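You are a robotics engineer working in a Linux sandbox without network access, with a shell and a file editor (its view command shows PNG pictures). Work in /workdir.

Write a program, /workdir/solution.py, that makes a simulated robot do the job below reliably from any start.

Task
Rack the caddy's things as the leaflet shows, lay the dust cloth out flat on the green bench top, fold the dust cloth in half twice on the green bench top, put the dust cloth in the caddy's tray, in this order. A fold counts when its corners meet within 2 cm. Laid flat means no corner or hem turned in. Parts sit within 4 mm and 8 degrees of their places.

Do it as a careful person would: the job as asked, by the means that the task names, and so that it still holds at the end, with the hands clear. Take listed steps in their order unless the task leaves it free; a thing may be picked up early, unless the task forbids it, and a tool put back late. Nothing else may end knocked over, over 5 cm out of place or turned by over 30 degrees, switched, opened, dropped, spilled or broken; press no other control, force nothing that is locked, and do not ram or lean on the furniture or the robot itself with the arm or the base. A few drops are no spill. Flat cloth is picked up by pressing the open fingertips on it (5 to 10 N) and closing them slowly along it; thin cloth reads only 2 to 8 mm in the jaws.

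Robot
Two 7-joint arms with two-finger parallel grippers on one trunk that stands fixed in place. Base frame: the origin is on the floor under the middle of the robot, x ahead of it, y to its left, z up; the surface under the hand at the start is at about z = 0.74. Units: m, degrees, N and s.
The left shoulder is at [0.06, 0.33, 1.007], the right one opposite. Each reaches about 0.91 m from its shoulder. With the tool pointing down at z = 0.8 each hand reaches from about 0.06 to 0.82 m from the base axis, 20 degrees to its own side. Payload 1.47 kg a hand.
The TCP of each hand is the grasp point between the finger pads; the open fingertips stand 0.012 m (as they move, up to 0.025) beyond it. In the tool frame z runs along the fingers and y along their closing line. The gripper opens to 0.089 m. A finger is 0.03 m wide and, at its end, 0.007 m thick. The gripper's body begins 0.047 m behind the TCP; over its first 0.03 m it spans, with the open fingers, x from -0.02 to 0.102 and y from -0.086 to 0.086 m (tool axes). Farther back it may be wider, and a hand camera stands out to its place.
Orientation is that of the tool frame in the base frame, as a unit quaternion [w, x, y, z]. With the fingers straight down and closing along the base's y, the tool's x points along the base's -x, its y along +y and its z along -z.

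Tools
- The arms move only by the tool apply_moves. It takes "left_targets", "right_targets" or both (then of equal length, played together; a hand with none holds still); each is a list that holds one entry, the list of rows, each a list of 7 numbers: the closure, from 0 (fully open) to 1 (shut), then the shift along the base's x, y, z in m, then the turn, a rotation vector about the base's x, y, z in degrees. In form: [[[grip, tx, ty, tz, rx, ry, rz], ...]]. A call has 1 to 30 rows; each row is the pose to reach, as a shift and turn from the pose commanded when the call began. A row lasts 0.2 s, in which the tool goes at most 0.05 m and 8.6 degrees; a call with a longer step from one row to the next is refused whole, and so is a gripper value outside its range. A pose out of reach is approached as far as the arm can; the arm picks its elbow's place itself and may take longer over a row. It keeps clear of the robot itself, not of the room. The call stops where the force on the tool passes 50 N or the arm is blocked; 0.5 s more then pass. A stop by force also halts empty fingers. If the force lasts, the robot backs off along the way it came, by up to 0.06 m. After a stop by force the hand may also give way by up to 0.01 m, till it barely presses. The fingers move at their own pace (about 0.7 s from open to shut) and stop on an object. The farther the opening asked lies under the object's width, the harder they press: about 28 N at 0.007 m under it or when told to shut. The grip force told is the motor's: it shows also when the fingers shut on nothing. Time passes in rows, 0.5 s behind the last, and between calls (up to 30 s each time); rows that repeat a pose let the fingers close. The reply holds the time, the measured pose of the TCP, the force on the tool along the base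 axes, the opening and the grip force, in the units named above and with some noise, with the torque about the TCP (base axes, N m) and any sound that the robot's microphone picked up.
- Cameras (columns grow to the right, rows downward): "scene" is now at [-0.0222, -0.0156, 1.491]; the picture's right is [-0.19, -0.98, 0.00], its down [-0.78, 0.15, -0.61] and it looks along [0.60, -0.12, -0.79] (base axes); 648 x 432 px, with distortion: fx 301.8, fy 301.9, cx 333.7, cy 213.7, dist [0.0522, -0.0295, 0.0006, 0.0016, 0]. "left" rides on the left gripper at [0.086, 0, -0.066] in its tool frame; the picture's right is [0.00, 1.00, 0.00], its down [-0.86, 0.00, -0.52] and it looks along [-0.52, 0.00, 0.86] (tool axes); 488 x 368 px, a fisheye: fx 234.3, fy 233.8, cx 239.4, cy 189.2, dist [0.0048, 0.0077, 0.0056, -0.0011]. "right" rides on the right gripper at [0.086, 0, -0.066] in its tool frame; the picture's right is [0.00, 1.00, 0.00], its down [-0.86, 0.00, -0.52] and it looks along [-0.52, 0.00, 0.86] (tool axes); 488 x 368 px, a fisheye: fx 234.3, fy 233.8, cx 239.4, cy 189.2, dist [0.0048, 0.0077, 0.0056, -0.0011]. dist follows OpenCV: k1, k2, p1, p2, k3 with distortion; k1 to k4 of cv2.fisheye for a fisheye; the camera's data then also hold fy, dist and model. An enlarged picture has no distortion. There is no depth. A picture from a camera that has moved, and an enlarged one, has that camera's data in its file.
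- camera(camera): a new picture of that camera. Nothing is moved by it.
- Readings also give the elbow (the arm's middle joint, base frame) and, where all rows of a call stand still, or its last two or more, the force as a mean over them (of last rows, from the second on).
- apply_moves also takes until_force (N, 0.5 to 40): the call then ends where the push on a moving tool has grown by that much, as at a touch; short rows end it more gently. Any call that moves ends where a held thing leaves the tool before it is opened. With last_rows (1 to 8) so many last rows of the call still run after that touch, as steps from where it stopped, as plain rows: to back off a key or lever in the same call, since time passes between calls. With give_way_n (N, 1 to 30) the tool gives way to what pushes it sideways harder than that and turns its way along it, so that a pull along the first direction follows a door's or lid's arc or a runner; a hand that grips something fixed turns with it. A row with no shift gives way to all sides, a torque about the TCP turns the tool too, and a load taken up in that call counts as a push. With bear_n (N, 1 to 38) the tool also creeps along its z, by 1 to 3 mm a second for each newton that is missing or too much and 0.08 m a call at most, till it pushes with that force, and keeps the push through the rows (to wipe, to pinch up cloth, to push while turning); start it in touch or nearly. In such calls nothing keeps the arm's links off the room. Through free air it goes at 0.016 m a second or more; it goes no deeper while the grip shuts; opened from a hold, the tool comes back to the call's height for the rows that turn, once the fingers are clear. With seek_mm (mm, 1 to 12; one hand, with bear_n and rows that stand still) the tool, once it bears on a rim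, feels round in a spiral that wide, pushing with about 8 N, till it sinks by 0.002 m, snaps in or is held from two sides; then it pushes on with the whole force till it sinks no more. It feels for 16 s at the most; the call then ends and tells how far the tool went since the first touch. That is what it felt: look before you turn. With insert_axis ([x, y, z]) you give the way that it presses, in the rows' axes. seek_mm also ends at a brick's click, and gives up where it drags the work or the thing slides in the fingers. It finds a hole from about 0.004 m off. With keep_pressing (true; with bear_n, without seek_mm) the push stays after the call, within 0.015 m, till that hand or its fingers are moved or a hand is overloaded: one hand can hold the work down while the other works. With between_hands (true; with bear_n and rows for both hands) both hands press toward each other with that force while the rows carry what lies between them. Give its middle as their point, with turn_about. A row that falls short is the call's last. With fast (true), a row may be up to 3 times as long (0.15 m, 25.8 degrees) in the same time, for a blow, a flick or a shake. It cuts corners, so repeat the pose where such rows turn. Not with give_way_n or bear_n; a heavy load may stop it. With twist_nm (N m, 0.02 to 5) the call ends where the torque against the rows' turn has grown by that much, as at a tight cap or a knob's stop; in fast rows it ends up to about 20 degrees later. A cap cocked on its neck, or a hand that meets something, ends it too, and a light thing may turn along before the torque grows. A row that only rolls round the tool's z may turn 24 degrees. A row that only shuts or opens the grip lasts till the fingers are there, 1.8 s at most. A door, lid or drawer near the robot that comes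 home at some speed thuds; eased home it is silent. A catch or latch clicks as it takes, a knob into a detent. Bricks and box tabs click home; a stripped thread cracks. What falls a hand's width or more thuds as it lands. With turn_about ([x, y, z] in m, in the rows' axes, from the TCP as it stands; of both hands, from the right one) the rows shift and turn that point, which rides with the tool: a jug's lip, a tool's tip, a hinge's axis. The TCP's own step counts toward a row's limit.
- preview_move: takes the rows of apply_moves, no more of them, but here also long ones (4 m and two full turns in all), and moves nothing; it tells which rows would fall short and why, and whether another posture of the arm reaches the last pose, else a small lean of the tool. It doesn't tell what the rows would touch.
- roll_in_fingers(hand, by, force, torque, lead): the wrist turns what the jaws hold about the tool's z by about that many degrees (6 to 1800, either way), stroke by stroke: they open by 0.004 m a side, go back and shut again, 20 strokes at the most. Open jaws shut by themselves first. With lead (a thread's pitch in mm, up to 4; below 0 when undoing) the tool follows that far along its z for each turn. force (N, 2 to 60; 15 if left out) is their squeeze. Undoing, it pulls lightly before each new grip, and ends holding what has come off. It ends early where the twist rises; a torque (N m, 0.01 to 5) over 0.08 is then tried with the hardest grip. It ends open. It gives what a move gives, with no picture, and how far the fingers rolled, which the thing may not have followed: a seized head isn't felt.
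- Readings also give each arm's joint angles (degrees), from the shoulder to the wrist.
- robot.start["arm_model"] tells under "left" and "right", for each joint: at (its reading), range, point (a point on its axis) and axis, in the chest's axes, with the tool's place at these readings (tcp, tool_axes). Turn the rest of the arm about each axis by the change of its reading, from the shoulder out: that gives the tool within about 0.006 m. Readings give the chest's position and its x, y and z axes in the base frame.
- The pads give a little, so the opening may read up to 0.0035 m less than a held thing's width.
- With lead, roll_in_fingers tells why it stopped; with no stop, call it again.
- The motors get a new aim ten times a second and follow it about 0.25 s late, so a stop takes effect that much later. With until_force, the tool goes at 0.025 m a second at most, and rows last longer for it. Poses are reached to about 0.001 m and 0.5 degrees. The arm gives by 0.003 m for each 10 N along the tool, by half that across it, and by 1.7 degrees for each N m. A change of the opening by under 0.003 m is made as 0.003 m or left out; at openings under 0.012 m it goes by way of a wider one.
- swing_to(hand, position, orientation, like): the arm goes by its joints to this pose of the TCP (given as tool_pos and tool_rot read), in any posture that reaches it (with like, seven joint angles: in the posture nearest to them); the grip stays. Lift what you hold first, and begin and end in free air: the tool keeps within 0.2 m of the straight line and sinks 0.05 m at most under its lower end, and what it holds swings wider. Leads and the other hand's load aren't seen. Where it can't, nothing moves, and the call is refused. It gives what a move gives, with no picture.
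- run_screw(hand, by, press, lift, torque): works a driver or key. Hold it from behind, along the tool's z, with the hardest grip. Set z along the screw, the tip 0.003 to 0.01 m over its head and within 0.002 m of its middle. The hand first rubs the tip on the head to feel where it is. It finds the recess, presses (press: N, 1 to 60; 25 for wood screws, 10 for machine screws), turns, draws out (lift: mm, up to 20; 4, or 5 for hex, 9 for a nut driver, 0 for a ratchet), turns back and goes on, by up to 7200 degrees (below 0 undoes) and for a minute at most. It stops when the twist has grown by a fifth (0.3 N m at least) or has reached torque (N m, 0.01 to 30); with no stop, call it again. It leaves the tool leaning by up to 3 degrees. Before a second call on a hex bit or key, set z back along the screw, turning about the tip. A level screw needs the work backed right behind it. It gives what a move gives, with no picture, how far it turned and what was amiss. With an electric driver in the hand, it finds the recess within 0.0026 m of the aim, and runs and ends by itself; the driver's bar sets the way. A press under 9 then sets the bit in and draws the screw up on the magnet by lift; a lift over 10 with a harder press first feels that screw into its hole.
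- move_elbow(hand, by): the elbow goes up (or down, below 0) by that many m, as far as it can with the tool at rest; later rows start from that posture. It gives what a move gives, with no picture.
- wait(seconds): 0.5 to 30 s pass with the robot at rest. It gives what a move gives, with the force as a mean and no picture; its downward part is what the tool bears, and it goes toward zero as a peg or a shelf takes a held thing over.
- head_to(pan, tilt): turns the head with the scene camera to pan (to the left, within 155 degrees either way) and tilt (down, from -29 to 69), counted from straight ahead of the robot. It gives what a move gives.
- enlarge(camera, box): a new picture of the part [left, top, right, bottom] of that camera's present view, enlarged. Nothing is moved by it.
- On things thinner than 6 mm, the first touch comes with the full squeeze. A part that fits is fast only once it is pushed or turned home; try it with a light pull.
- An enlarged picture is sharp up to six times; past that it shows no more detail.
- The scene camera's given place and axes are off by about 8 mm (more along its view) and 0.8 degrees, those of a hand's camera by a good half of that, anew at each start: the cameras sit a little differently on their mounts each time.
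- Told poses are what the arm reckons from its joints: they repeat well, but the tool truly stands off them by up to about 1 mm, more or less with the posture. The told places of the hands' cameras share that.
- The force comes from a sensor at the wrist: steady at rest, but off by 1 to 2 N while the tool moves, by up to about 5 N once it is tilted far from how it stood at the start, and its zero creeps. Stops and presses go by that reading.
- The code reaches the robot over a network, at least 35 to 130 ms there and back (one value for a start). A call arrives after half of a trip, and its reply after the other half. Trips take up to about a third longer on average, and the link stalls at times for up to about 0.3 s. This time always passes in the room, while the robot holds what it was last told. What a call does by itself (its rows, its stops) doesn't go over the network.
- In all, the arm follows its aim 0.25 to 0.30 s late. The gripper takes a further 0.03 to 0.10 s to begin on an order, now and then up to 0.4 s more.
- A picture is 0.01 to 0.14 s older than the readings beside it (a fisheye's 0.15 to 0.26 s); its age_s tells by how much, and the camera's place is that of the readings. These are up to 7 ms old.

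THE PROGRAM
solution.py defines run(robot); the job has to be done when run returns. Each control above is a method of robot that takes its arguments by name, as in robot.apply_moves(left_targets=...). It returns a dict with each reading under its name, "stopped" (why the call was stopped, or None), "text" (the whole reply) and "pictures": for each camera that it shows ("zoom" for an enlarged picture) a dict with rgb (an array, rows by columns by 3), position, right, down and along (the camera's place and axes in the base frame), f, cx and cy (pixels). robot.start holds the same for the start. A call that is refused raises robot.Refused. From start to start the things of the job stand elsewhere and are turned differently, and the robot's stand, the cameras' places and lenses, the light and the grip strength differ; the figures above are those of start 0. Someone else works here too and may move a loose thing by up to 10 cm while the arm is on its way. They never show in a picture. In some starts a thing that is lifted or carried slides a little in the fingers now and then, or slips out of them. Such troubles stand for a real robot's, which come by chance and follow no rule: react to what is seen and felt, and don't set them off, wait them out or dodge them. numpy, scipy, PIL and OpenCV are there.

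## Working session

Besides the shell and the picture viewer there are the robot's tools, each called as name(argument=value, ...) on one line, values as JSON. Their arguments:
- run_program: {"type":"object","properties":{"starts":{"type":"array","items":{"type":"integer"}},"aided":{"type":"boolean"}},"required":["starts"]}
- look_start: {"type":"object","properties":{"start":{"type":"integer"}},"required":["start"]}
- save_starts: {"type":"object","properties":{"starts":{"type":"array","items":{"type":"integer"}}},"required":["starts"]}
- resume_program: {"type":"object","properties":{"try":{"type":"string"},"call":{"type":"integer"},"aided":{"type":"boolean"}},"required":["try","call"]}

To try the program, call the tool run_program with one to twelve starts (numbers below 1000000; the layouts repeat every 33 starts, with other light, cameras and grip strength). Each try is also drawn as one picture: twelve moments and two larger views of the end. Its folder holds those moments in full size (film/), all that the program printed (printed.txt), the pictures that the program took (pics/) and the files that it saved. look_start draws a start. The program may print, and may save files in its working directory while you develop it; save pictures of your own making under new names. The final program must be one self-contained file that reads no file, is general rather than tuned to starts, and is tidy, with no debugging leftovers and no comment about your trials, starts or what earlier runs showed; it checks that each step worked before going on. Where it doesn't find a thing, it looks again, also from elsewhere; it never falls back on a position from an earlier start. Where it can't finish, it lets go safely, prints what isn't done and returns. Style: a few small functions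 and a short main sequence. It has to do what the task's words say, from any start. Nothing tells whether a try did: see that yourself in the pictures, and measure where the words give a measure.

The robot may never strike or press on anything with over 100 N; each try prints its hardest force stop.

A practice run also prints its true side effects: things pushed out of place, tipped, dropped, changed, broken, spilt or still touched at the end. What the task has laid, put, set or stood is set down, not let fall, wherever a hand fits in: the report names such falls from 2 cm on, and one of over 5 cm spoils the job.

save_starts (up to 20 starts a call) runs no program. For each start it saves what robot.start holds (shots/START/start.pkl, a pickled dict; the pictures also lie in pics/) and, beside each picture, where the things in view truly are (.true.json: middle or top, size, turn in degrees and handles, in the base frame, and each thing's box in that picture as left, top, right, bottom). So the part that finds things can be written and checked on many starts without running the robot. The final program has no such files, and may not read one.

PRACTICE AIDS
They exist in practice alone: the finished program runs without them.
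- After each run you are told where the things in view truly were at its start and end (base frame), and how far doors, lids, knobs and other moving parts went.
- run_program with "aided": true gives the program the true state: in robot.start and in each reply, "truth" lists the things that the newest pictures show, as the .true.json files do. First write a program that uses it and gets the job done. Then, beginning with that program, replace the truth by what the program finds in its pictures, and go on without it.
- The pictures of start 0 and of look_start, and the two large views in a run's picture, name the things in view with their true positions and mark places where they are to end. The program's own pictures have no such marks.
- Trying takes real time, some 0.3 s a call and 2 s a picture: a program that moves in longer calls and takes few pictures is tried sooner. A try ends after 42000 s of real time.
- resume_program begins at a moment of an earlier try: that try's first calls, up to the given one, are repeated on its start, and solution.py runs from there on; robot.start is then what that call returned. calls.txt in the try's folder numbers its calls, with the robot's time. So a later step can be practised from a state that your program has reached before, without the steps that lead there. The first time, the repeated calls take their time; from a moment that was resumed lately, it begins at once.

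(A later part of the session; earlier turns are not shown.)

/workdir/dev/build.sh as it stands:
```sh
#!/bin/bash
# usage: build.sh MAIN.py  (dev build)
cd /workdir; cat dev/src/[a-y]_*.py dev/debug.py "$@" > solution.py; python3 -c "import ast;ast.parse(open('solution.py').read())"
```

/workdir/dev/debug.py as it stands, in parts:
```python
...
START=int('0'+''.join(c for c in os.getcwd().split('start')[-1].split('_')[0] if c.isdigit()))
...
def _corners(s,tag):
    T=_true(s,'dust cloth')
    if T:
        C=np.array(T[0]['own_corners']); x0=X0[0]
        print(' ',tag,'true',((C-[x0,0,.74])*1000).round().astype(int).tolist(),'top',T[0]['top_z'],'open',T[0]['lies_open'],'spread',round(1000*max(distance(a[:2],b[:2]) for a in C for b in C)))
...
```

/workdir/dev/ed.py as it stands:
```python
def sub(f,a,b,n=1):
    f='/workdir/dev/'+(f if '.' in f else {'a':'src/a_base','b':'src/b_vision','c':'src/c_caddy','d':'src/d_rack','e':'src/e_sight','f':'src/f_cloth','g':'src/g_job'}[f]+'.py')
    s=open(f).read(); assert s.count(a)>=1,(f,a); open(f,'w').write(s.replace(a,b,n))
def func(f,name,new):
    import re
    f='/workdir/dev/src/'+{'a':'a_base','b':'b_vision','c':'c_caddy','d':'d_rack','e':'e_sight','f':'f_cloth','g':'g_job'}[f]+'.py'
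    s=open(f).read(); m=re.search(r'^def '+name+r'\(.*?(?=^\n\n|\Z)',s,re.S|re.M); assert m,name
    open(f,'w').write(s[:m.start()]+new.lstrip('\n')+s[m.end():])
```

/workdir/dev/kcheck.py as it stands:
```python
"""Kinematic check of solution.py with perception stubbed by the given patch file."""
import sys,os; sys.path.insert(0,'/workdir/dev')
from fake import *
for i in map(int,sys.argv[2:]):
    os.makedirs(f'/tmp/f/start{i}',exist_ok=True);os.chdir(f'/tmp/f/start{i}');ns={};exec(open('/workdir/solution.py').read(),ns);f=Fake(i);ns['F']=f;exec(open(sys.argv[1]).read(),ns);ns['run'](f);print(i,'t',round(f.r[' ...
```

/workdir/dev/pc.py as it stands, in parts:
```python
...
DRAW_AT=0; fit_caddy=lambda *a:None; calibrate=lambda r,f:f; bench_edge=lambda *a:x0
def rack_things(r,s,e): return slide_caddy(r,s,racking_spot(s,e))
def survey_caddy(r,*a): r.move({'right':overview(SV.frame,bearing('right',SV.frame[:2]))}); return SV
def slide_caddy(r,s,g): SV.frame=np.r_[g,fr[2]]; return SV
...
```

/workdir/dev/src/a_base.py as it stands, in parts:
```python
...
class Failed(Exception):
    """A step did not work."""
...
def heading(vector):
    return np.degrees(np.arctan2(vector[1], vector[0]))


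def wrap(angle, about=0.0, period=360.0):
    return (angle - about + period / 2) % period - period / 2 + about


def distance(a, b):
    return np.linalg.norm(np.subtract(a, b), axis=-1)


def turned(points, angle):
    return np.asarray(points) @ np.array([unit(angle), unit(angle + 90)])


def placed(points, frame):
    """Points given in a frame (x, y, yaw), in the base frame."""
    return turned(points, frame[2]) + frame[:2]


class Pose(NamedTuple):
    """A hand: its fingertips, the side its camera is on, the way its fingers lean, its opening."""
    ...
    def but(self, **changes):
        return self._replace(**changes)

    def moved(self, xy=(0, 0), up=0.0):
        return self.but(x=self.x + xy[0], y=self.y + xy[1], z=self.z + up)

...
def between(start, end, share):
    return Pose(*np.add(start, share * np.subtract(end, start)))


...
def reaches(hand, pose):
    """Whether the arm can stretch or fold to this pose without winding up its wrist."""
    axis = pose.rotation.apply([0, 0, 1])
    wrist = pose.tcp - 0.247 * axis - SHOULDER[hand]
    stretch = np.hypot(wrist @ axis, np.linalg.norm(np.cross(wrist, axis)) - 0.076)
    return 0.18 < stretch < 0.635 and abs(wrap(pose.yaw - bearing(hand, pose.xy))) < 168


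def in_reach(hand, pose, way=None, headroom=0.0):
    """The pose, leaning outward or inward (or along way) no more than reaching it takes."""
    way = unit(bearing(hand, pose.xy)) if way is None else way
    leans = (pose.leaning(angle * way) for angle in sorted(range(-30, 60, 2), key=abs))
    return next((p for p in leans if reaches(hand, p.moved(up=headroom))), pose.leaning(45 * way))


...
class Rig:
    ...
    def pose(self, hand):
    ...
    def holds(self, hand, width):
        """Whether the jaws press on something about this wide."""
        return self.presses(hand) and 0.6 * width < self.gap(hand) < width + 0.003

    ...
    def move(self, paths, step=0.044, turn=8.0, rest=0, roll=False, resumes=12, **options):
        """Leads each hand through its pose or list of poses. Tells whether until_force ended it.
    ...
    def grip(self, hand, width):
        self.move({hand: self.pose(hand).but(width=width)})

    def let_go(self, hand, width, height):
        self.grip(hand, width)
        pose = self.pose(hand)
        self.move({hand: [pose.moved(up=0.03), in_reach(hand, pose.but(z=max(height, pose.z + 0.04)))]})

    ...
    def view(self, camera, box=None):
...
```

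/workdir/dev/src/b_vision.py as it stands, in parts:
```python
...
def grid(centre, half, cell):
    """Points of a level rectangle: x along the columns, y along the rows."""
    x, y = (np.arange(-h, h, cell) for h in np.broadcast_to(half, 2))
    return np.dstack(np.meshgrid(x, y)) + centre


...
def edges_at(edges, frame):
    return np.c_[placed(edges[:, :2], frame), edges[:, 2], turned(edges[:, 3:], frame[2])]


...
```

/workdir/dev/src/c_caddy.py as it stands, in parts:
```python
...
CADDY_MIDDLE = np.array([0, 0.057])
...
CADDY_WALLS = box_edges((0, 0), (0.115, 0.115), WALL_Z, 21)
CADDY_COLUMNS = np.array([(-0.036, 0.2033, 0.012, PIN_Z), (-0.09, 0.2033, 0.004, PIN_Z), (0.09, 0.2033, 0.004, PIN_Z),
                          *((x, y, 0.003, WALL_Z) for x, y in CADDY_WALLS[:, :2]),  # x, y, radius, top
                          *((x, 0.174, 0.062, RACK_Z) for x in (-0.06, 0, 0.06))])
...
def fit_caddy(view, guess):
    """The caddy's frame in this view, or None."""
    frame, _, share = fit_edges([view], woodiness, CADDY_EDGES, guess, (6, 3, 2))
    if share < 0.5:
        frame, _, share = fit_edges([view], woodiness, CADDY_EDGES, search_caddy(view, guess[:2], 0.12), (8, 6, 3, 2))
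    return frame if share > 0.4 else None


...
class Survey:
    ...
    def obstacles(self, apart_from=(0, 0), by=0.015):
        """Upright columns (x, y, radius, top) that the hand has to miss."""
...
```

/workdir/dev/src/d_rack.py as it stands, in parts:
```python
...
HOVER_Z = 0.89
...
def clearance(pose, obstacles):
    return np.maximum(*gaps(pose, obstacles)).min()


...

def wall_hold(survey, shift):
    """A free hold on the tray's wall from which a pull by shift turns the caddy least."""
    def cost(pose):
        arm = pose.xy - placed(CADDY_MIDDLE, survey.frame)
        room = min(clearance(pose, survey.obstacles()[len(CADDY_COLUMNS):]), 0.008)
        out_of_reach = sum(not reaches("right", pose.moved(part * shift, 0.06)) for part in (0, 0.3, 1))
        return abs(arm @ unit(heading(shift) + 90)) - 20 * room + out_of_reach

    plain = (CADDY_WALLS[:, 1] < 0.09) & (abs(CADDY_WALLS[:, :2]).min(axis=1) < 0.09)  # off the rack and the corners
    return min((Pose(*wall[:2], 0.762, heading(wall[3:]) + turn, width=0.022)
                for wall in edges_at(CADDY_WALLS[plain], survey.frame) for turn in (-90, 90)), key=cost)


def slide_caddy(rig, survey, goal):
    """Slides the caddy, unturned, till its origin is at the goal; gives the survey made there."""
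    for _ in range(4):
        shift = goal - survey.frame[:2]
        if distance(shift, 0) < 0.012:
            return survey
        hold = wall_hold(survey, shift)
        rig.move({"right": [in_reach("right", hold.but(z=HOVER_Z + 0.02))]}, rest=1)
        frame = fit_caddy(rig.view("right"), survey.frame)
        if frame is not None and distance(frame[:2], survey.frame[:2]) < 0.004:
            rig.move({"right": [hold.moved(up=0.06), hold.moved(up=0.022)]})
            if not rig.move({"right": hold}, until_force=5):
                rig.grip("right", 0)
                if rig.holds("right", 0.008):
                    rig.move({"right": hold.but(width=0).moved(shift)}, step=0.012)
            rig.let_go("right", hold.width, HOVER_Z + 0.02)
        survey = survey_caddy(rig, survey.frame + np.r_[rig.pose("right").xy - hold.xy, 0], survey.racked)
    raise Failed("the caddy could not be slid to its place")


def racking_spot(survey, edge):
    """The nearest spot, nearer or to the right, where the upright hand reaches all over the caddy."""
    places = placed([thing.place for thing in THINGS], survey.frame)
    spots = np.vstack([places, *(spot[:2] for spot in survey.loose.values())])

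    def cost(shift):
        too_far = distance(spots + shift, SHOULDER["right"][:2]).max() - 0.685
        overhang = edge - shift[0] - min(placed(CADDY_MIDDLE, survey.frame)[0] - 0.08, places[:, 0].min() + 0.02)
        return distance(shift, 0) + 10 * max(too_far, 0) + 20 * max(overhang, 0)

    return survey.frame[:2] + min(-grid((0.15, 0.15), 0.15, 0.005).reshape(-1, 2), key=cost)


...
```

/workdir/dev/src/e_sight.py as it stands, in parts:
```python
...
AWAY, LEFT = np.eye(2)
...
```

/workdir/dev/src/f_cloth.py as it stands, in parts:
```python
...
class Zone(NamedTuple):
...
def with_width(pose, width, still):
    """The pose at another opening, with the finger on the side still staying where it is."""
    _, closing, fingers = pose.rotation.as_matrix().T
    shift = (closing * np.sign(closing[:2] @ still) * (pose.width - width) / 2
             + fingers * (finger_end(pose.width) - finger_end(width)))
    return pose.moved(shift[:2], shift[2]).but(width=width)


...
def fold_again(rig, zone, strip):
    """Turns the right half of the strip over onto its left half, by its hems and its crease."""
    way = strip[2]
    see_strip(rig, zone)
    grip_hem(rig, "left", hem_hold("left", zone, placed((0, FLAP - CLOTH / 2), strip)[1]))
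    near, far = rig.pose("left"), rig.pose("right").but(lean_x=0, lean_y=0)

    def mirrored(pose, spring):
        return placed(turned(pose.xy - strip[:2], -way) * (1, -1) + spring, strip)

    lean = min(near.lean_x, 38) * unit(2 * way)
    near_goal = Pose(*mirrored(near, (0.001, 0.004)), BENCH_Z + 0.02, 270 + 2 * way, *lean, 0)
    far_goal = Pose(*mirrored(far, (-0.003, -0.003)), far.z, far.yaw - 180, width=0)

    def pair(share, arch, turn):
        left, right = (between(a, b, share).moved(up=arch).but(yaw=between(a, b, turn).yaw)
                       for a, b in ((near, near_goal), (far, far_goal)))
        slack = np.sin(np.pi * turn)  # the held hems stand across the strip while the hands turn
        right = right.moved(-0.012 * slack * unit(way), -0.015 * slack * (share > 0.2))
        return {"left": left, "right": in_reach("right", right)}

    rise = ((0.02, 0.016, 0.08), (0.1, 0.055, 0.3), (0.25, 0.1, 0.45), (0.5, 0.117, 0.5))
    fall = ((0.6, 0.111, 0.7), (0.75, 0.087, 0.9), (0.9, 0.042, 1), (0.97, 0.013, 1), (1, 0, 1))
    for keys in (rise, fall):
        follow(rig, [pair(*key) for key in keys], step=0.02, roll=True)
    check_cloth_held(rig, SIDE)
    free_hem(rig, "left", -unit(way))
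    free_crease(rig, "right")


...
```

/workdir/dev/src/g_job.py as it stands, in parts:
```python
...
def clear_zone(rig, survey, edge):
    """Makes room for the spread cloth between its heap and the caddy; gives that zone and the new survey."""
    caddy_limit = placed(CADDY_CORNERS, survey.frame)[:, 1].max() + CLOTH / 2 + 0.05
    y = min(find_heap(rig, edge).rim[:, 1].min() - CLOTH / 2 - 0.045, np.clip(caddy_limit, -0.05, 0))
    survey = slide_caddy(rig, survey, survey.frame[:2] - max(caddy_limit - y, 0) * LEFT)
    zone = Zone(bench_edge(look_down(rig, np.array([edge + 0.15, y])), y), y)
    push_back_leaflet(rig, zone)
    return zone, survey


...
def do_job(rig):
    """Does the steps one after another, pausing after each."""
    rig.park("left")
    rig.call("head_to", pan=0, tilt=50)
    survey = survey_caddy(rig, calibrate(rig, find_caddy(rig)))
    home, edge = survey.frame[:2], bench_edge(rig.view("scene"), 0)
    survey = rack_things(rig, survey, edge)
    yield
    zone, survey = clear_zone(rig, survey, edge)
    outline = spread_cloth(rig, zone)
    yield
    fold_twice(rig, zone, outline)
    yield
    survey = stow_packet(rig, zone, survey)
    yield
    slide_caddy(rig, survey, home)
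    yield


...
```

View /tmp/a.png

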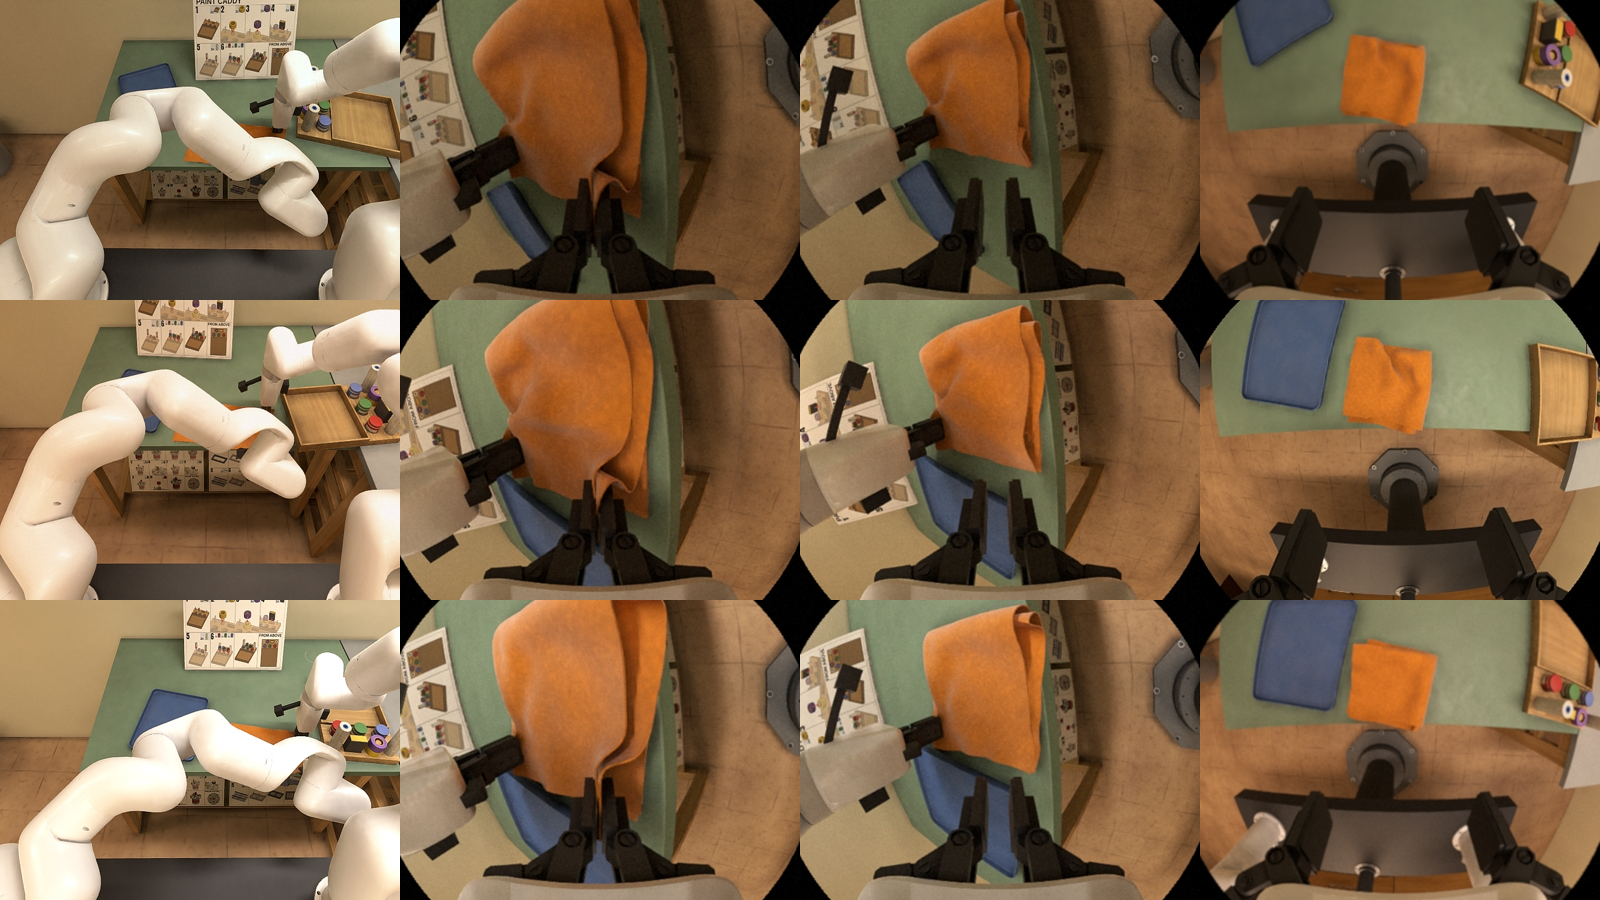

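```bash
cd /workdir; cat > dev/l.py <<'E'
from ed import *
func('d','wall_hold','''def riding(pose, frame, goal):
    """Where a pose that rides with the frame is once that has come to the goal."""
    turn = wrap(goal[2] - frame[2])
    x, y = goal[:2] + turned(pose.xy - frame[:2], turn)
    return pose.but(x=x, y=y, yaw=pose.yaw + turn)


def wall_hold(survey, goal):
    """A free hold on the tray's wall from which the caddy follows best to the goal."""
    way = heading(goal[:2] - survey.frame[:2])

    def cost(pose):
        ahead, aside = turned(pose.xy - placed(CADDY_MIDDLE, survey.frame), -way)
        room = min(clearance(pose, survey.obstacles()[len(CADDY_COLUMNS):]), 0.008)
        end = riding(pose, survey.frame, goal)
        out_of_reach = sum(not reaches("right", between(pose, end, part).moved(up=0.06)) for part in (0, 0.3, 1))
        return abs(aside) - 0.1 * ahead - 20 * room + out_of_reach

    plain = (CADDY_WALLS[:, 1] < 0.09) & (abs(CADDY_WALLS[:, :2]).min(axis=1) < 0.09)  # off the rack and the corners
    return min((Pose(*wall[:2], 0.762, heading(wall[3:]) + turn, width=0.022)
                for wall in edges_at(CADDY_WALLS[plain], survey.frame) for turn in (-90, 90)), key=cost)
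''')
func('d','slide_caddy','''def slide_caddy(rig, survey, goal):
    """Slides the caddy till its frame is at the goal; gives the survey made there."""
    for _ in range(5):
        if distance(goal[:2], survey.frame[:2]) < 0.012 and abs(wrap(goal[2] - survey.frame[2])) < 10:
            return survey
        hold = wall_hold(survey, goal)
        rig.move({"right": [in_reach("right", hold.but(z=HOVER_Z + 0.02))]}, rest=1)
        frame = fit_caddy(rig.view("right"), survey.frame)
        if frame is not None and distance(frame[:2], survey.frame[:2]) < 0.004:
            rig.move({"right": [hold.moved(up=0.06), hold.moved(up=0.022)]})
            if not rig.move({"right": hold}, until_force=5):
                rig.grip("right", 0)
                if rig.holds("right", 0.008):
                    rig.move({"right": riding(hold.but(width=0), survey.frame, goal)}, step=0.012, turn=2)
                    frame = goal
            rig.let_go("right", hold.width, HOVER_Z + 0.02)
        survey = survey_caddy(rig, survey.frame if frame is None else frame, survey.racked)
    raise Failed("the caddy could not be slid to its place")
''')
sub('d','''    """The nearest spot, nearer or to the right, where the upright hand reaches all over the caddy."""''','''    """The caddy's nearest frame, nearer or to the right, where the upright hand reaches all over it."""''')
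sub('d','''    return survey.frame[:2] + min(-grid((0.15, 0.15), 0.15, 0.005).reshape(-1, 2), key=cost)''','''    return survey.frame + (*min(-grid((0.15, 0.15), 0.15, 0.005).reshape(-1, 2), key=cost), 0)''')
sub('g','''survey.frame[:2] - max(caddy_limit - y, 0) * LEFT)''','''survey.frame - (0, max(caddy_limit - y, 0), 0))''')
sub('g','''home, edge = survey.frame[:2], bench''','''home, edge = survey.frame, bench''')
E
cd dev; python3 l.py; cd ..; grep -n "slide_caddy\|wall_hold\|racking_spot" dev/*.py | grep -v "final_v1\|l.py" | cut -c1-160; cat dev/kc.sh; grep -n -B3 -A14 "camera" runs/044_start504/calls.txt | sed -n '/^2[0-9][0-9]-2[0-3]\|^2[0-9][0-9]:2[0-3]/p' | tail -32 | tr '\n' ';'; grep "^hem\|^mount" runs/044_start504/log.txt runs/044_start513/log.txt runs/044_start526/log.txt | cut -c1-110
```

```text
dev/m_cloth.py:9:        if need>0.012: survey=slide_caddy(rig,survey,survey.frame[:2]-[0,need])
dev/m_rack.py:7:        survey=slide_caddy(rig,survey,racking_spot(survey,x0)); rig.log('MOVED')
dev/m_rack.py:11:        survey=slide_caddy(rig,survey,survey.frame[:2]-[0,max(need,0)]); rig.log('ASIDE')
dev/m_rack.py:12:        survey=slide_caddy(rig,survey,home); rig.log('BACK')
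dev/pc.py:9:def rack_things(r,s,e): return slide_caddy(r,s,racking_spot(s,e))
dev/pc.py:11:def slide_caddy(r,s,g): SV.frame=np.r_[g,fr[2]]; return SV
#!/bin/bash
cd /workdir/dev; seq 0 32 | xargs -P8 -n1 ./py kcheck.py /workdir/dev/pc.py 2>&1| grep -v "bad 0\|PRESS\|call 7 \|push_back\|VARIANT\|^[A-Z0-9]*$\|^zone\|^foot\|^nudged\|^taut\|^strip\|^RACKED" | cut -c1-110 | sed 's/call [0-9]*//; s/[0-9]* t [0-9]* calls.*/-/' | sort | uniq -c | sort -rn | head -${1:-12}
208-208 400.1 s apply_moves;209-209 403.0 s apply_moves;210:210 403.1 s camera;211-211 404.4 s apply_moves;212-212 406.6 s apply_moves;213-213 407.8 s apply_moves;214-214 410.1 s swing_to;215-215 413.1 s swing_to;216-216 414.8 s apply_moves;217-217 416.7 s apply_moves;218-218 416.8 s enlarge;219:219 416.9 s camera;220-220 417.1 s enlarge;221-221 420.6 s apply_moves;222:222 420.7 s camera;223-223 424.4 s apply_moves;224-224 424.6 s enlarge;225-225 428.5 s apply_moves;226-226 430.2 s apply_moves;227-227 431.5 s apply_moves;228-228 433.1 s apply_moves;229-229 434.4 s apply_moves;230-230 437.7 s apply_moves;231-231 437.8 s enlarge;232-232 440.4 s swing_to;233-233 443.2 s apply_moves;234-234 446.5 s apply_moves;235-235 448.9 s apply_moves;236-236 449.1 s enlarge;237-237 454.1 s apply_moves;238-238 454.3 s enlarge;239-239 460.1 s apply_moves;runs/044_start504/log.txt:mount [ 1.7988  3.2393  8.3309 -2.1405  6.8381  3.6712]
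runs/044_start504/log.txt:hem t=390.3 l:[0.4001, -0.2191, 0.7463] [90.0, 51.0, -0.0] F[0.3, 0.0, 4.7] T[0.07, 
runs/044_start504/log.txt:hem t=448.9 r:[0.4019, 0.0762, 0.7481] [90.0, 51.0, -0.0] F[2.3, -0.8, 10.4] T[-0.13
runs/044_start513/log.txt:mount [-2.6398 -5.7719 15.6142  2.8925 -3.3993 -1.2886]
runs/044_start513/log.txt:hem t=422.8 l:[0.5022, -0.1849, 0.7473] [90.0, 51.0, -0.0] F[1.5, -0.8, 3.8] T[0.12,
runs/044_start513/log.txt:hem t=478.5 r:[0.5034, 0.1145, 0.7484] [90.0, 51.0, 0.0] F[1.2, 0.6, 6.2] T[-0.23, -
runs/044_start526/log.txt:mount [ 0.4003  0.4114  0.4765  4.2522 -2.4689 -1.8433]
runs/044_start526/log.txt:hem t=537.7 l:[0.4504, -0.1516, 0.7461] [90.0, 51.0, 0.0] F[3.0, 1.4, 5.0] T[0.0, -0
runs/044_start526/log.txt:hem t=597.2 r:[0.4502, 0.1472, 0.7463] [90.0, 51.0, -0.0] F[1.6, -1.2, 6.4] T[-0.01,
```

```bash
cd /workdir; cat > dev/l.py <<'E'
from ed import *
sub('f','mirrored(near, (0.001, 0.004))','mirrored(near, (0, 0.001))')
sub('f','mirrored(far, (-0.003, -0.003))','mirrored(far, (-0.004, -0.005))')
E
cd dev; python3 l.py; cd ..; sed -i 's/def slide_caddy(r,s,g): SV.frame=np.r_\[g,fr\[2\]\]/def slide_caddy(r,s,g): SV.frame=np.array(g)/' dev/pc.py
cp dev/m_044.py dev/m_045.py; cat >> dev/m_045.py <<'E'
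STARTS=[528+k for k in (1,4,8,9,13,14,18,20,23,26,29,31)]
K=STARTS.index(START) if START in STARTS else 0
VARIANT='CD'[K%2]
_fc=free_crease
def free_crease(rig,hand):
    if hand=='left' and VARIANT=='C': return _fc(rig,hand)
    opened=with_width(rig.pose(hand),0.04,-AWAY)
    rig.move({hand:[with_width(rig.pose(hand),w,-AWAY) for w in (0.013,0.026,0.04)]},rest=1)
    if hand=='right': rig.view('left'); _corners(rig,'K opened')
    rig.move({hand:in_reach(hand,opened.moved(up=0.06))},step=0.012)
E
dev/build.sh /dev/null; timeout 550 dev/kc.sh; dev/build.sh dev/m_045.py; grep -n "VARIANT\|^START" dev/debug.py
```

```text
      4 -
      2 UNREACHABLE  right [0.818 0.1   0.752] 0.01 [ 48. 109. -95.  27.  -2.  20.  19.]
      1 UNREACHABLE  right [0.818 0.1   0.752] 0.01 [ 48. 108. -94.  27.  -4.  20.  20.]
      1 UNREACHABLE  left [0.263 0.115 0.782] 0.011 [ -5. -25.  68. 179. -12.  -9. -28.]
      1 ARMS CLOSE  0.13 ['grip_hem', 'swing', 'swing_to']
      1 ARMS CLOSE  0.129 ['grip_hem', 'swing', 'swing_to']
      1 ARMS CLOSE  0.122 ['grip_hem', 'swing', 'swing_to']
      1 ARMS CLOSE  0.122 ['fold_twice', 'fold_again', 'grip_hem']
      1    in free_hem fold_again 12
5:START=int('0'+''.join(c for c in os.getcwd().split('start')[-1].split('_')[0] if c.isdigit()))
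49:    note('VARIANT',globals().get('VARIANT',0)); T=_true(s,'green bench top'); X0[0]=T[0]['top'][0]-.32 if T else 0
```

run_program(starts=[529,532,536,537,541,542,546,548,551,554,557,559], aided=true)

```text
start 529: the program ran to its end; ended at 461 s after 241 calls; force stops 0; side effects: none; picture: runs/045_start529/film.png
truly, at the start (base frame, m): blue tester pot middle [0.573, -0.278, 0.774], turned -121.0 degrees; green tester pot middle [0.699, -0.352, 0.774], turned -121.0 degrees; red tester pot middle [0.625, -0.478, 0.774], turned -121.0 degrees; roller sleeve middle [0.562, -0.441, 0.796], turned 149.0 degrees; roller sleeve middle [0.499, -0.403, 0.796], turned 149.0 degrees; yellow edging tape middle [0.634, -0.398, 0.758], turned 149.0 degrees; purple edging tape middle [0.565, -0.357, 0.758], turned 149.0 degrees; sanding sponge middle [0.636, -0.315, 0.783], turned 59.0 degrees; dust cloth middle [0.593, 0.341, 0.757], its own corners [[0.716, 0.437, 0.745], [0.506, 0.453, 0.745], [0.458, 0.255, 0.755], [0.684, 0.23, 0.745]], 42% lying open; green bench top top [0.721, 0.03, 0.74], turned -90.0 degrees; caddy's tray top [0.599, -0.378, 0.746], turned 149.0 degrees; paint caddy middle [0.57, -0.427, 0.775], turned 149.0 degrees; cloth tray middle [0.593, 0.339, 0.748], turned -96.0 degrees; leaflet middle [0.889, 0.111, 0.873], turned -89.0 degrees
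truly, at the end (base frame, m): blue tester pot middle [0.588, -0.541, 0.774], turned -31.0 degrees; green tester pot middle [0.525, -0.506, 0.774], turned -41.0 degrees; red tester pot middle [0.463, -0.468, 0.774], turned -76.0 degrees; roller sleeve middle [0.419, -0.507, 0.816], turned 149.0 degrees; roller sleeve middle [0.573, -0.599, 0.816], turned 149.0 degrees; yellow edging tape middle [0.528, -0.572, 0.778], turned 123.0 degrees; purple edging tape middle [0.528, -0.572, 0.802], turned 144.0 degrees; sanding sponge middle [0.471, -0.538, 0.783], turned 150.0 degrees; dust cloth middle [0.6, -0.366, 0.754], its own corners [[0.568, -0.263, 0.747], [0.565, -0.27, 0.749], [0.572, -0.27, 0.752], [0.571, -0.263, 0.753]], 25% lying open; green bench top top [0.721, 0.03, 0.74], turned -90.0 degrees; caddy's tray top [0.599, -0.378, 0.746], turned 149.0 degrees

start 532: the program ran to its end; ended at 566 s after 301 calls; force stops 0; side effects: none; picture: runs/045_start532/film.png
truly, at the start (base frame, m): blue tester pot middle [0.593, -0.114, 0.774], turned -105.0 degrees; green tester pot middle [0.734, -0.152, 0.774], turned -105.0 degrees; red tester pot middle [0.695, -0.293, 0.774], turned -105.0 degrees; roller sleeve middle [0.625, -0.274, 0.796], turned 165.0 degrees; roller sleeve middle [0.554, -0.255, 0.796], turned 165.0 degrees; yellow edging tape middle [0.683, -0.214, 0.758], turned 165.0 degrees; purple edging tape middle [0.605, -0.193, 0.758], turned 165.0 degrees; sanding sponge middle [0.663, -0.133, 0.783], turned 75.0 degrees; dust cloth middle [0.607, 0.275, 0.757], its own corners [[0.651, 0.425, 0.745], [0.471, 0.315, 0.745], [0.547, 0.126, 0.755], [0.746, 0.238, 0.745]], 43% lying open; green bench top top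 [0.721, -0.02, 0.74], turned -90.0 degrees; caddy's tray top [0.644, -0.204, 0.746], turned 165.0 degrees; paint caddy middle [0.629, -0.259, 0.775], turned 165.0 degrees; cloth tray middle [0.608, 0.273, 0.748], turned -60.0 degrees; leaflet middle [0.92, -0.017, 0.873], turned -94.0 degrees
truly, at the end (base frame, m): blue tester pot middle [0.682, -0.366, 0.774], turned -2.0 degrees; green tester pot middle [0.614, -0.349, 0.774], turned -20.0 degrees; red tester pot middle [0.545, -0.331, 0.774], turned -63.0 degrees; roller sleeve middle [0.513, -0.38, 0.816], turned 169.0 degrees; roller sleeve middle [0.686, -0.425, 0.816], turned 163.0 degrees; yellow edging tape middle [0.633, -0.413, 0.778], turned 142.0 degrees; purple edging tape middle [0.633, -0.412, 0.802], turned -164.0 degrees; sanding sponge middle [0.571, -0.396, 0.783], turned 165.0 degrees; dust cloth middle [0.646, -0.19, 0.758], its own corners [[0.58, -0.109, 0.747], [0.579, -0.118, 0.749], [0.588, -0.109, 0.752], [0.586, -0.105, 0.754]], 23% lying open; green bench top top [0.721, -0.02, 0.74], turned -90.0 degrees; caddy's tray top [0.65, -0.205, 0.746], turned 165.0 degrees

start 536: the program ran to its end; ended at 536 s after 284 calls; force stops 0; side effects: none; picture: runs/045_start536/film.png
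truly, at the start (base frame, m): blue tester pot middle [0.546, -0.115, 0.774], turned -100.0 degrees; green tester pot middle [0.69, -0.14, 0.774], turned -100.0 degrees; red tester pot middle [0.665, -0.284, 0.774], turned -100.0 degrees; roller sleeve middle [0.593, -0.272, 0.796], turned 170.0 degrees; roller sleeve middle [0.521, -0.259, 0.796], turned 170.0 degrees; yellow edging tape middle [0.645, -0.206, 0.758], turned 170.0 degrees; purple edging tape middle [0.566, -0.193, 0.758], turned 170.0 degrees; sanding sponge middle [0.618, -0.128, 0.783], turned 80.0 degrees; dust cloth middle [0.656, 0.343, 0.757], its own corners [[0.741, 0.474, 0.745], [0.537, 0.421, 0.745], [0.556, 0.218, 0.755], [0.778, 0.268, 0.745]], 42% lying open; green bench top top [0.771, -0.02, 0.74], turned -90.0 degrees; caddy's tray top [0.606, -0.2, 0.746], turned 170.0 degrees; paint caddy middle [0.596, -0.256, 0.775], turned 170.0 degrees; cloth tray middle [0.656, 0.341, 0.748], turned -77.0 degrees
truly, at the end (base frame, m): blue tester pot middle [0.647, -0.361, 0.774], turned -11.0 degrees; green tester pot middle [0.579, -0.347, 0.774], turned -23.0 degrees; red tester pot middle [0.508, -0.334, 0.774], turned 14.0 degrees; roller sleeve middle [0.48, -0.385, 0.816], turned 170.0 degrees; roller sleeve middle [0.655, -0.419, 0.816], turned 166.0 degrees; yellow edging tape middle [0.602, -0.41, 0.778], turned 142.0 degrees; purple edging tape middle [0.601, -0.41, 0.802], turned 161.0 degrees; sanding sponge middle [0.539, -0.398, 0.783], turned -11.0 degrees; dust cloth middle [0.6, -0.196, 0.757], its own corners [[0.543, -0.106, 0.747], [0.54, -0.116, 0.749], [0.545, -0.108, 0.751], [0.546, -0.104, 0.752]], 23% lying open; green bench top top [0.771, -0.02, 0.74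], turned -90.0 degrees; caddy's tray top [0.606, -0.202, 0.746], turned 169.0 degrees

start 537: the program ran to its end; ended at 479 s after 268 calls; force stops 0; side effects: none; picture: runs/045_start537/film.png
truly, at the start (base frame, m): blue tester pot middle [0.617, -0.566, 0.774], turned 76.0 degrees; green tester pot middle [0.475, -0.532, 0.774], turned 76.0 degrees; red tester pot middle [0.51, -0.39, 0.774], turned 76.0 degrees; roller sleeve middle [0.581, -0.407, 0.796], turned -14.0 degrees; roller sleeve middle [0.652, -0.424, 0.796], turned -14.0 degrees; yellow edging tape middle [0.525, -0.469, 0.758], turned -14.0 degrees; purple edging tape middle [0.603, -0.488, 0.758], turned -14.0 degrees; sanding sponge middle [0.546, -0.549, 0.783], turned -104.0 degrees; dust cloth middle [0.708, 0.27, 0.757], its own corners [[0.775, 0.411, 0.745], [0.58, 0.331, 0.745], [0.626, 0.133, 0.755], [0.84, 0.212, 0.745]], 43% lying open; green bench top top [0.721, -0.07, 0.74], turned -90.0 degrees; caddy's tray top [0.564, -0.478, 0.746], turned -14.0 degrees; paint caddy middle [0.577, -0.423, 0.775], turned -14.0 degrees
truly, at the end (base frame, m): blue tester pot middle [0.536, -0.325, 0.774], turned -15.0 degrees; green tester pot middle [0.605, -0.343, 0.774], turned -6.0 degrees; red tester pot middle [0.674, -0.362, 0.774], turned 53.0 degrees; roller sleeve middle [0.532, -0.266, 0.816], turned -16.0 degrees; roller sleeve middle [0.706, -0.313, 0.816], turned -13.0 degrees; yellow edging tape middle [0.585, -0.279, 0.778], turned 30.0 degrees; purple edging tape middle [0.585, -0.279, 0.802], turned 0.0 degrees; sanding sponge middle [0.647, -0.297, 0.783], turned -15.0 degrees; dust cloth middle [0.546, -0.462, 0.757], its own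 corners [[0.485, -0.379, 0.747], [0.482, -0.389, 0.749], [0.489, -0.386, 0.75], [0.492, -0.375, 0.753]], 22% lying open; green bench top top [0.721, -0.07, 0.74], turned -90.0 degrees; caddy's tray top [0.566, -0.484, 0.746], turned -15.0 degrees

start 541: the program ran to its end; ended at 534 s after 290 calls; force stops 0; side effects: none; picture: runs/045_start541/film.png
truly, at the start (base frame, m): blue tester pot middle [0.576, -0.315, 0.774], turned -71.0 degrees; green tester pot middle [0.714, -0.267, 0.774], turned -71.0 degrees; red tester pot middle [0.762, -0.405, 0.774], turned -71.0 degrees; roller sleeve middle [0.693, -0.429, 0.796], turned -161.0 degrees; roller sleeve middle [0.624, -0.453, 0.796], turned -161.0 degrees; yellow edging tape middle [0.707, -0.347, 0.758], turned -161.0 degrees; purple edging tape middle [0.631, -0.373, 0.758], turned -161.0 degrees; sanding sponge middle [0.645, -0.291, 0.783], turned 109.0 degrees; dust cloth middle [0.717, 0.252, 0.757], its own corners [[0.839, 0.35, 0.745], [0.629, 0.364, 0.745], [0.583, 0.165, 0.755], [0.81, 0.142, 0.745]], 43% lying open; green bench top top [0.821, -0.02, 0.74], turned -90.0 degrees; caddy's tray top [0.669, -0.36, 0.746], turned -161.0 degrees
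truly, at the end (base frame, m): blue tester pot middle [0.787, -0.479, 0.774], turned 13.0 degrees; green tester pot middle [0.719, -0.503, 0.774], turned 13.0 degrees; red tester pot middle [0.65, -0.525, 0.774], turned -46.0 degrees; roller sleeve middle [0.822, -0.526, 0.816], turned -166.0 degrees; roller sleeve middle [0.652, -0.583, 0.816], turned -159.0 degrees; yellow edging tape middle [0.771, -0.544, 0.778], turned 169.0 degrees; purple edging tape middle [0.771, -0.544, 0.802], turned -177.0 degrees; sanding sponge middle [0.708, -0.566, 0.783], turned 18.0 degrees; dust cloth middle [0.677, -0.357, 0.754], its own corners [[0.72, -0.259, 0.749], [0.713, -0.261, 0.75], [0.718, -0.261, 0.75], [0.724, -0.258, 0.752]], 24% lying open; green bench top top [0.821, -0.02, 0.74], turned -90.0 degrees; caddy's tray top [0.671, -0.363, 0.746], turned -161.0 degrees

start 542: the program ran to its end; ended at 483 s after 255 calls; force stops 0; side effects: none; picture: runs/045_start542/film.png
truly, at the start (base frame, m): blue tester pot middle [0.634, -0.597, 0.774], turned 94.0 degrees; green tester pot middle [0.488, -0.607, 0.774], turned 94.0 degrees; red tester pot middle [0.478, -0.462, 0.774], turned 94.0 degrees; roller sleeve middle [0.551, -0.457, 0.796], turned 4.0 degrees; roller sleeve middle [0.624, -0.452, 0.796], turned 4.0 degrees; yellow edging tape middle [0.516, -0.532, 0.758], turned 4.0 degrees; purple edging tape middle [0.596, -0.527, 0.758], turned 4.0 degrees; sanding sponge middle [0.561, -0.602, 0.783], turned -86.0 degrees; dust cloth middle [0.44, 0.289, 0.757], its own corners [[0.544, 0.405, 0.745], [0.335, 0.383, 0.745], [0.323, 0.18, 0.755], [0.55, 0.196, 0.745]], 43% lying open; green bench top top [0.571, 0.03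, 0.74], turned -90.0 degrees; caddy's tray top [0.556, -0.53, 0.746], turned 4.0 degrees; paint caddy middle [0.552, -0.473, 0.775], turned 4.0 degrees; leaflet middle [0.72, 0.08, 0.873], turned -94.0 degrees; cloth tray middle [0.441, 0.286, 0.748], turned -85.0 degrees
truly, at the end (base frame, m): blue tester pot middle [0.473, -0.388, 0.774], turned 3.0 degrees; green tester pot middle [0.545, -0.385, 0.774], turned 13.0 degrees; red tester pot middle [0.616, -0.379, 0.774], turned 68.0 degrees; roller sleeve middle [0.452, -0.333, 0.816], turned 3.0 degrees; roller sleeve middle [0.632, -0.321, 0.816], turned 3.0 degrees; yellow edging tape middle [0.505, -0.329, 0.778], turned 57.0 degrees; purple edging tape middle [0.506, -0.33, 0.802], turned 24.0 degrees; sanding sponge middle [0.572, -0.324, 0.783], turned 4.0 degrees; dust cloth middle [0.553, -0.526, 0.752], its own corners [[0.468, -0.457, 0.747], [0.466, -0.468, 0.749], [0.464, -0.456, 0.748], [0.47, -0.455, 0.751]], 26% lying open; green bench top top [0.571, 0.03, 0.74], turned -90.0 degrees; caddy's tray top [0.556, -0.53, 0.746], turned 4.0 degrees

start 546: the program ran to its end; ended at 529 s after 270 calls; force stops 0; side effects: none; picture: runs/045_start546/film.png
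truly, at the start (base frame, m): blue tester pot middle [0.545, -0.002, 0.774], turned -88.0 degrees; green tester pot middle [0.69, 0.004, 0.774], turned -88.0 degrees; red tester pot middle [0.697, -0.142, 0.774], turned -88.0 degrees; roller sleeve middle [0.624, -0.145, 0.796], turned -178.0 degrees; roller sleeve middle [0.551, -0.148, 0.796], turned -178.0 degrees; yellow edging tape middle [0.661, -0.07, 0.758], turned -178.0 degrees; purple edging tape middle [0.581, -0.074, 0.758], turned -178.0 degrees; sanding sponge middle [0.618, 0.001, 0.783], turned 92.0 degrees; dust cloth middle [0.691, 0.281, 0.757], its own corners [[0.827, 0.359, 0.745], [0.621, 0.404, 0.745], [0.546, 0.215, 0.755], [0.766, 0.158, 0.745]], 42% lying open; green bench top top [0.821, 0.03, 0.74], turned -90.0 degrees; caddy's tray top [0.621, -0.072, 0.746], turned -178.0 degrees; cloth tray middle [0.691, 0.279, 0.748], turned -104.0 degrees; paint caddy middle [0.623, -0.129, 0.775], turned -178.0 degrees
truly, at the end (base frame, m): blue tester pot middle [0.694, -0.218, 0.774], turned 0.0 degrees; green tester pot middle [0.622, -0.22, 0.774], turned -3.0 degrees; red tester pot middle [0.552, -0.223, 0.774], turned -36.0 degrees; roller sleeve middle [0.536, -0.279, 0.816], turned -172.0 degrees; roller sleeve middle [0.715, -0.272, 0.816], turned 177.0 degrees; yellow edging tape middle [0.66, -0.275, 0.778], turned 155.0 degrees; purple edging tape middle [0.66, -0.275, 0.802], turned 177.0 degrees; sanding sponge middle [0.597, -0.278, 0.783], turned 2.0 degrees; dust cloth middle [0.619, -0.066, 0.753], its own corners [[0.529, -0.003, 0.747], [0.529, -0.015, 0.749], [0.542, 0.018, 0.747], [0.535, 0.004, 0.758]], 26% lying open; green bench top top [0.821, 0.03, 0.74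], turned -90.0 degrees; caddy's tray top [0.618, -0.072, 0.746], turned -178.0 degrees

start 548: the program ran to its end; ended at 519 s after 282 calls; force stops 0; side effects: none; picture: runs/045_start548/film.png
truly, at the start (base frame, m): blue tester pot middle [0.787, -0.318, 0.774], turned 178.0 degrees; green tester pot middle [0.781, -0.463, 0.774], turned 178.0 degrees; red tester pot middle [0.636, -0.458, 0.774], turned 178.0 degrees; roller sleeve middle [0.638, -0.385, 0.796], turned 88.0 degrees; roller sleeve middle [0.641, -0.312, 0.796], turned 88.0 degrees; yellow edging tape middle [0.71, -0.428, 0.758], turned 88.0 degrees; purple edging tape middle [0.713, -0.348, 0.758], turned 88.0 degrees; sanding sponge middle [0.784, -0.39, 0.783], turned -2.0 degrees; dust cloth middle [0.533, 0.374, 0.757], its own corners [[0.66, 0.465, 0.745], [0.451, 0.49, 0.745], [0.394, 0.294, 0.755], [0.619, 0.26, 0.745]], 43% lying open; green bench top top [0.671, 0.03, 0.74], turned -90.0 degrees; caddy's tray top [0.711, -0.388, 0.746], turned 88.0 degrees
truly, at the end (base frame, m): blue tester pot middle [0.555, -0.453, 0.774], turned -90.0 degrees; green tester pot middle [0.556, -0.383, 0.774], turned -97.0 degrees; red tester pot middle [0.557, -0.311, 0.774], turned -92.0 degrees; roller sleeve middle [0.502, -0.292, 0.816], turned 94.0 degrees; roller sleeve middle [0.5, -0.471, 0.816], turned 89.0 degrees; yellow edging tape middle [0.5, -0.417, 0.778], turned 65.0 degrees; purple edging tape middle [0.5, -0.417, 0.802], turned 79.0 degrees; sanding sponge middle [0.5, -0.352, 0.783], turned 89.0 degrees; dust cloth middle [0.697, -0.396, 0.756], its own corners [[0.774, -0.304, 0.747], [0.765, -0.305, 0.749], [0.787, -0.344, 0.747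], [0.786, -0.359, 0.748]], 25% lying open; green bench top top [0.671, 0.03, 0.74], turned -90.0 degrees; caddy's tray top [0.704, -0.385, 0.746], turned 89.0 degrees

start 551: the program ran to its end; ended at 529 s after 285 calls; force stops 0; side effects: none; picture: runs/045_start551/film.png
truly, at the start (base frame, m): blue tester pot middle [0.722, -0.531, 0.774], turned 70.0 degrees; green tester pot middle [0.584, -0.481, 0.774], turned 70.0 degrees; red tester pot middle [0.634, -0.344, 0.774], turned 70.0 degrees; roller sleeve middle [0.703, -0.369, 0.796], turned -20.0 degrees; roller sleeve middle [0.771, -0.394, 0.796], turned -20.0 degrees; yellow edging tape middle [0.64, -0.424, 0.758], turned -20.0 degrees; purple edging tape middle [0.716, -0.451, 0.758], turned -20.0 degrees; sanding sponge middle [0.653, -0.506, 0.783], turned -110.0 degrees; dust cloth middle [0.64, 0.154, 0.757], its own corners [[0.772, 0.238, 0.745], [0.564, 0.274, 0.745], [0.498, 0.081, 0.755], [0.721, 0.035, 0.745]], 43% lying open; green bench top top [0.771, -0.12, 0.74], turned -90.0 degrees; caddy's tray top [0.678, -0.437, 0.746], turned -20.0 degrees; cloth tray middle [0.64, 0.152, 0.748], turned -101.0 degrees
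truly, at the end (base frame, m): blue tester pot middle [0.658, -0.278, 0.774], turned -19.0 degrees; green tester pot middle [0.726, -0.304, 0.774], turned -9.0 degrees; red tester pot middle [0.795, -0.33, 0.774], turned -96.0 degrees; roller sleeve middle [0.662, -0.219, 0.816], turned -21.0 degrees; roller sleeve middle [0.831, -0.283, 0.816], turned -18.0 degrees; yellow edging tape middle [0.712, -0.238, 0.778], turned 27.0 degrees; purple edging tape middle [0.713, -0.238, 0.802], turned -3.0 degrees; sanding sponge middle [0.773, -0.261, 0.783], turned -20.0 degrees; dust cloth middle [0.674, -0.438, 0.754], its own corners [[0.629, -0.339, 0.747], [0.626, -0.346, 0.75], [0.621, -0.343, 0.752], [0.621, -0.346, 0.754]], 25% lying open; green bench top top [0.771, -0.12, 0.74], turned -90.0 degrees; caddy's tray top [0.676, -0.441, 0.746], turned -21.0 degrees

start 554: the program ran to its end; ended at 536 s after 271 calls; force stops 0; side effects: none; picture: runs/045_start554/film.png
truly, at the start (base frame, m): blue tester pot middle [0.507, -0.251, 0.774], turned 4.0 degrees; green tester pot middle [0.496, -0.105, 0.774], turned 4.0 degrees; red tester pot middle [0.642, -0.095, 0.774], turned 4.0 degrees; roller sleeve middle [0.647, -0.168, 0.796], turned -86.0 degrees; roller sleeve middle [0.652, -0.24, 0.796], turned -86.0 degrees; yellow edging tape middle [0.571, -0.133, 0.758], turned -86.0 degrees; purple edging tape middle [0.577, -0.213, 0.758], turned -86.0 degrees; sanding sponge middle [0.501, -0.178, 0.783], turned -176.0 degrees; dust cloth middle [0.643, 0.312, 0.757], its own corners [[0.699, 0.457, 0.745], [0.51, 0.363, 0.745], [0.571, 0.168, 0.755], [0.778, 0.263, 0.745]], 43% lying open; green bench top top [0.721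, 0.03, 0.74], turned -90.0 degrees; caddy's tray top [0.574, -0.173, 0.746], turned -86.0 degrees; cloth tray middle [0.644, 0.31, 0.748], turned -65.0 degrees; paint caddy middle [0.631, -0.169, 0.775], turned -86.0 degrees
truly, at the end (base frame, m): blue tester pot middle [0.713, -0.099, 0.774], turned 103.0 degrees; green tester pot middle [0.719, -0.171, 0.774], turned 87.0 degrees; red tester pot middle [0.721, -0.243, 0.774], turned 86.0 degrees; roller sleeve middle [0.778, -0.257, 0.816], turned -82.0 degrees; roller sleeve middle [0.769, -0.078, 0.816], turned -80.0 degrees; yellow edging tape middle [0.773, -0.132, 0.778], turned -109.0 degrees; purple edging tape middle [0.773, -0.132, 0.802], turned -94.0 degrees; sanding sponge middle [0.777, -0.198, 0.783], turned -87.0 degrees; dust cloth middle [0.578, -0.173, 0.753], its own corners [[0.486, -0.108, 0.747], [0.488, -0.119, 0.749], [0.488, -0.101, 0.747], [0.492, -0.108, 0.753]], 24% lying open; green bench top top [0.721, 0.03, 0.74], turned -90.0 degrees; caddy's tray top [0.571, -0.178, 0.746], turned -87.0 degrees

start 557: the program ran to its end; ended at 524 s after 279 calls; force stops 0; side effects: none; picture: runs/045_start557/film.png
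truly, at the start (base frame, m): blue tester pot middle [0.651, -0.517, 0.774], turned 36.0 degrees; green tester pot middle [0.566, -0.398, 0.774], turned 36.0 degrees; red tester pot middle [0.685, -0.313, 0.774], turned 36.0 degrees; roller sleeve middle [0.727, -0.372, 0.796], turned -54.0 degrees; roller sleeve middle [0.77, -0.432, 0.796], turned -54.0 degrees; yellow edging tape middle [0.644, -0.382, 0.758], turned -54.0 degrees; purple edging tape middle [0.691, -0.448, 0.758], turned -54.0 degrees; sanding sponge middle [0.609, -0.458, 0.783], turned -144.0 degrees; dust cloth middle [0.658, 0.351, 0.757], its own corners [[0.757, 0.471, 0.745], [0.549, 0.441, 0.745], [0.545, 0.237, 0.755], [0.772, 0.262, 0.745]], 43% lying open; green bench top top [0.821, 0.03, 0.74], turned -90.0 degrees; caddy's tray top [0.668, -0.415, 0.746], turned -54.0 degrees; cloth tray middle [0.659, 0.349, 0.748], turned -83.0 degrees
truly, at the end (base frame, m): blue tester pot middle [0.737, -0.266, 0.774], turned -48.0 degrees; green tester pot middle [0.779, -0.325, 0.774], turned -41.0 degrees; red tester pot middle [0.822, -0.384, 0.774], turned 13.0 degrees; roller sleeve middle [0.773, -0.219, 0.816], turned -46.0 degrees; roller sleeve middle [0.878, -0.366, 0.816], turned -45.0 degrees; yellow edging tape middle [0.805, -0.263, 0.778], turned 0.0 degrees; purple edging tape middle [0.805, -0.263, 0.802], turned -45.0 degrees; sanding sponge middle [0.842, -0.316, 0.783], turned -54.0 degrees; dust cloth middle [0.666, -0.405, 0.754], its own corners [[0.678, -0.297, 0.747], [0.67, -0.304, 0.749], [0.676, -0.303, 0.75], [0.678, -0.299, 0.752]], 25% lying open; green bench top top [0.821, 0.03, 0.74], turned -90.0 degrees; caddy's tray top [0.661, -0.411, 0.746],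 turned -54.0 degrees

start 559: the program ran to its end; ended at 524 s after 275 calls; force stops 0; side effects: none; picture: runs/045_start559/film.png
truly, at the start (base frame, m): blue tester pot middle [0.532, -0.045, 0.774], turned -59.0 degrees; green tester pot middle [0.657, 0.03, 0.774], turned -59.0 degrees; red tester pot middle [0.733, -0.095, 0.774], turned -59.0 degrees; roller sleeve middle [0.67, -0.132, 0.796], turned -149.0 degrees; roller sleeve middle [0.608, -0.17, 0.796], turned -149.0 degrees; yellow edging tape middle [0.667, -0.049, 0.758], turned -149.0 degrees; purple edging tape middle [0.598, -0.091, 0.758], turned -149.0 degrees; sanding sponge middle [0.595, -0.008, 0.783], turned 121.0 degrees; dust cloth middle [0.641, 0.324, 0.757], its own corners [[0.728, 0.454, 0.745], [0.523, 0.403, 0.745], [0.54, 0.2, 0.755], [0.763, 0.247, 0.745]], 43% lying open; green bench top top [0.771, 0.03, 0.74], turned -90.0 degrees; caddy's tray top [0.632, -0.07, 0.746], turned -149.0 degrees; cloth tray middle [0.642, 0.322, 0.748], turned -77.0 degrees
truly, at the end (base frame, m): blue tester pot middle [0.769, -0.165, 0.774], turned 24.0 degrees; green tester pot middle [0.706, -0.201, 0.774], turned 18.0 degrees; red tester pot middle [0.644, -0.237, 0.774], turned -12.0 degrees; roller sleeve middle [0.656, -0.294, 0.816], turned -152.0 degrees; roller sleeve middle [0.812, -0.203, 0.816], turned -152.0 degrees; yellow edging tape middle [0.765, -0.232, 0.778], turned 178.0 degrees; purple edging tape middle [0.765, -0.232, 0.802], turned -158.0 degrees; sanding sponge middle [0.709, -0.266, 0.783], turned 30.0 degrees; dust cloth middle [0.642, -0.04, 0.755], its own corners [[0.665, 0.065, 0.747], [0.656, 0.059, 0.749], [0.659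, 0.056, 0.75], [0.668, 0.059, 0.754]], 24% lying open; green bench top top [0.771, 0.03, 0.74], turned -90.0 degrees; caddy's tray top [0.633, -0.073, 0.746], turned -150.0 degrees
```

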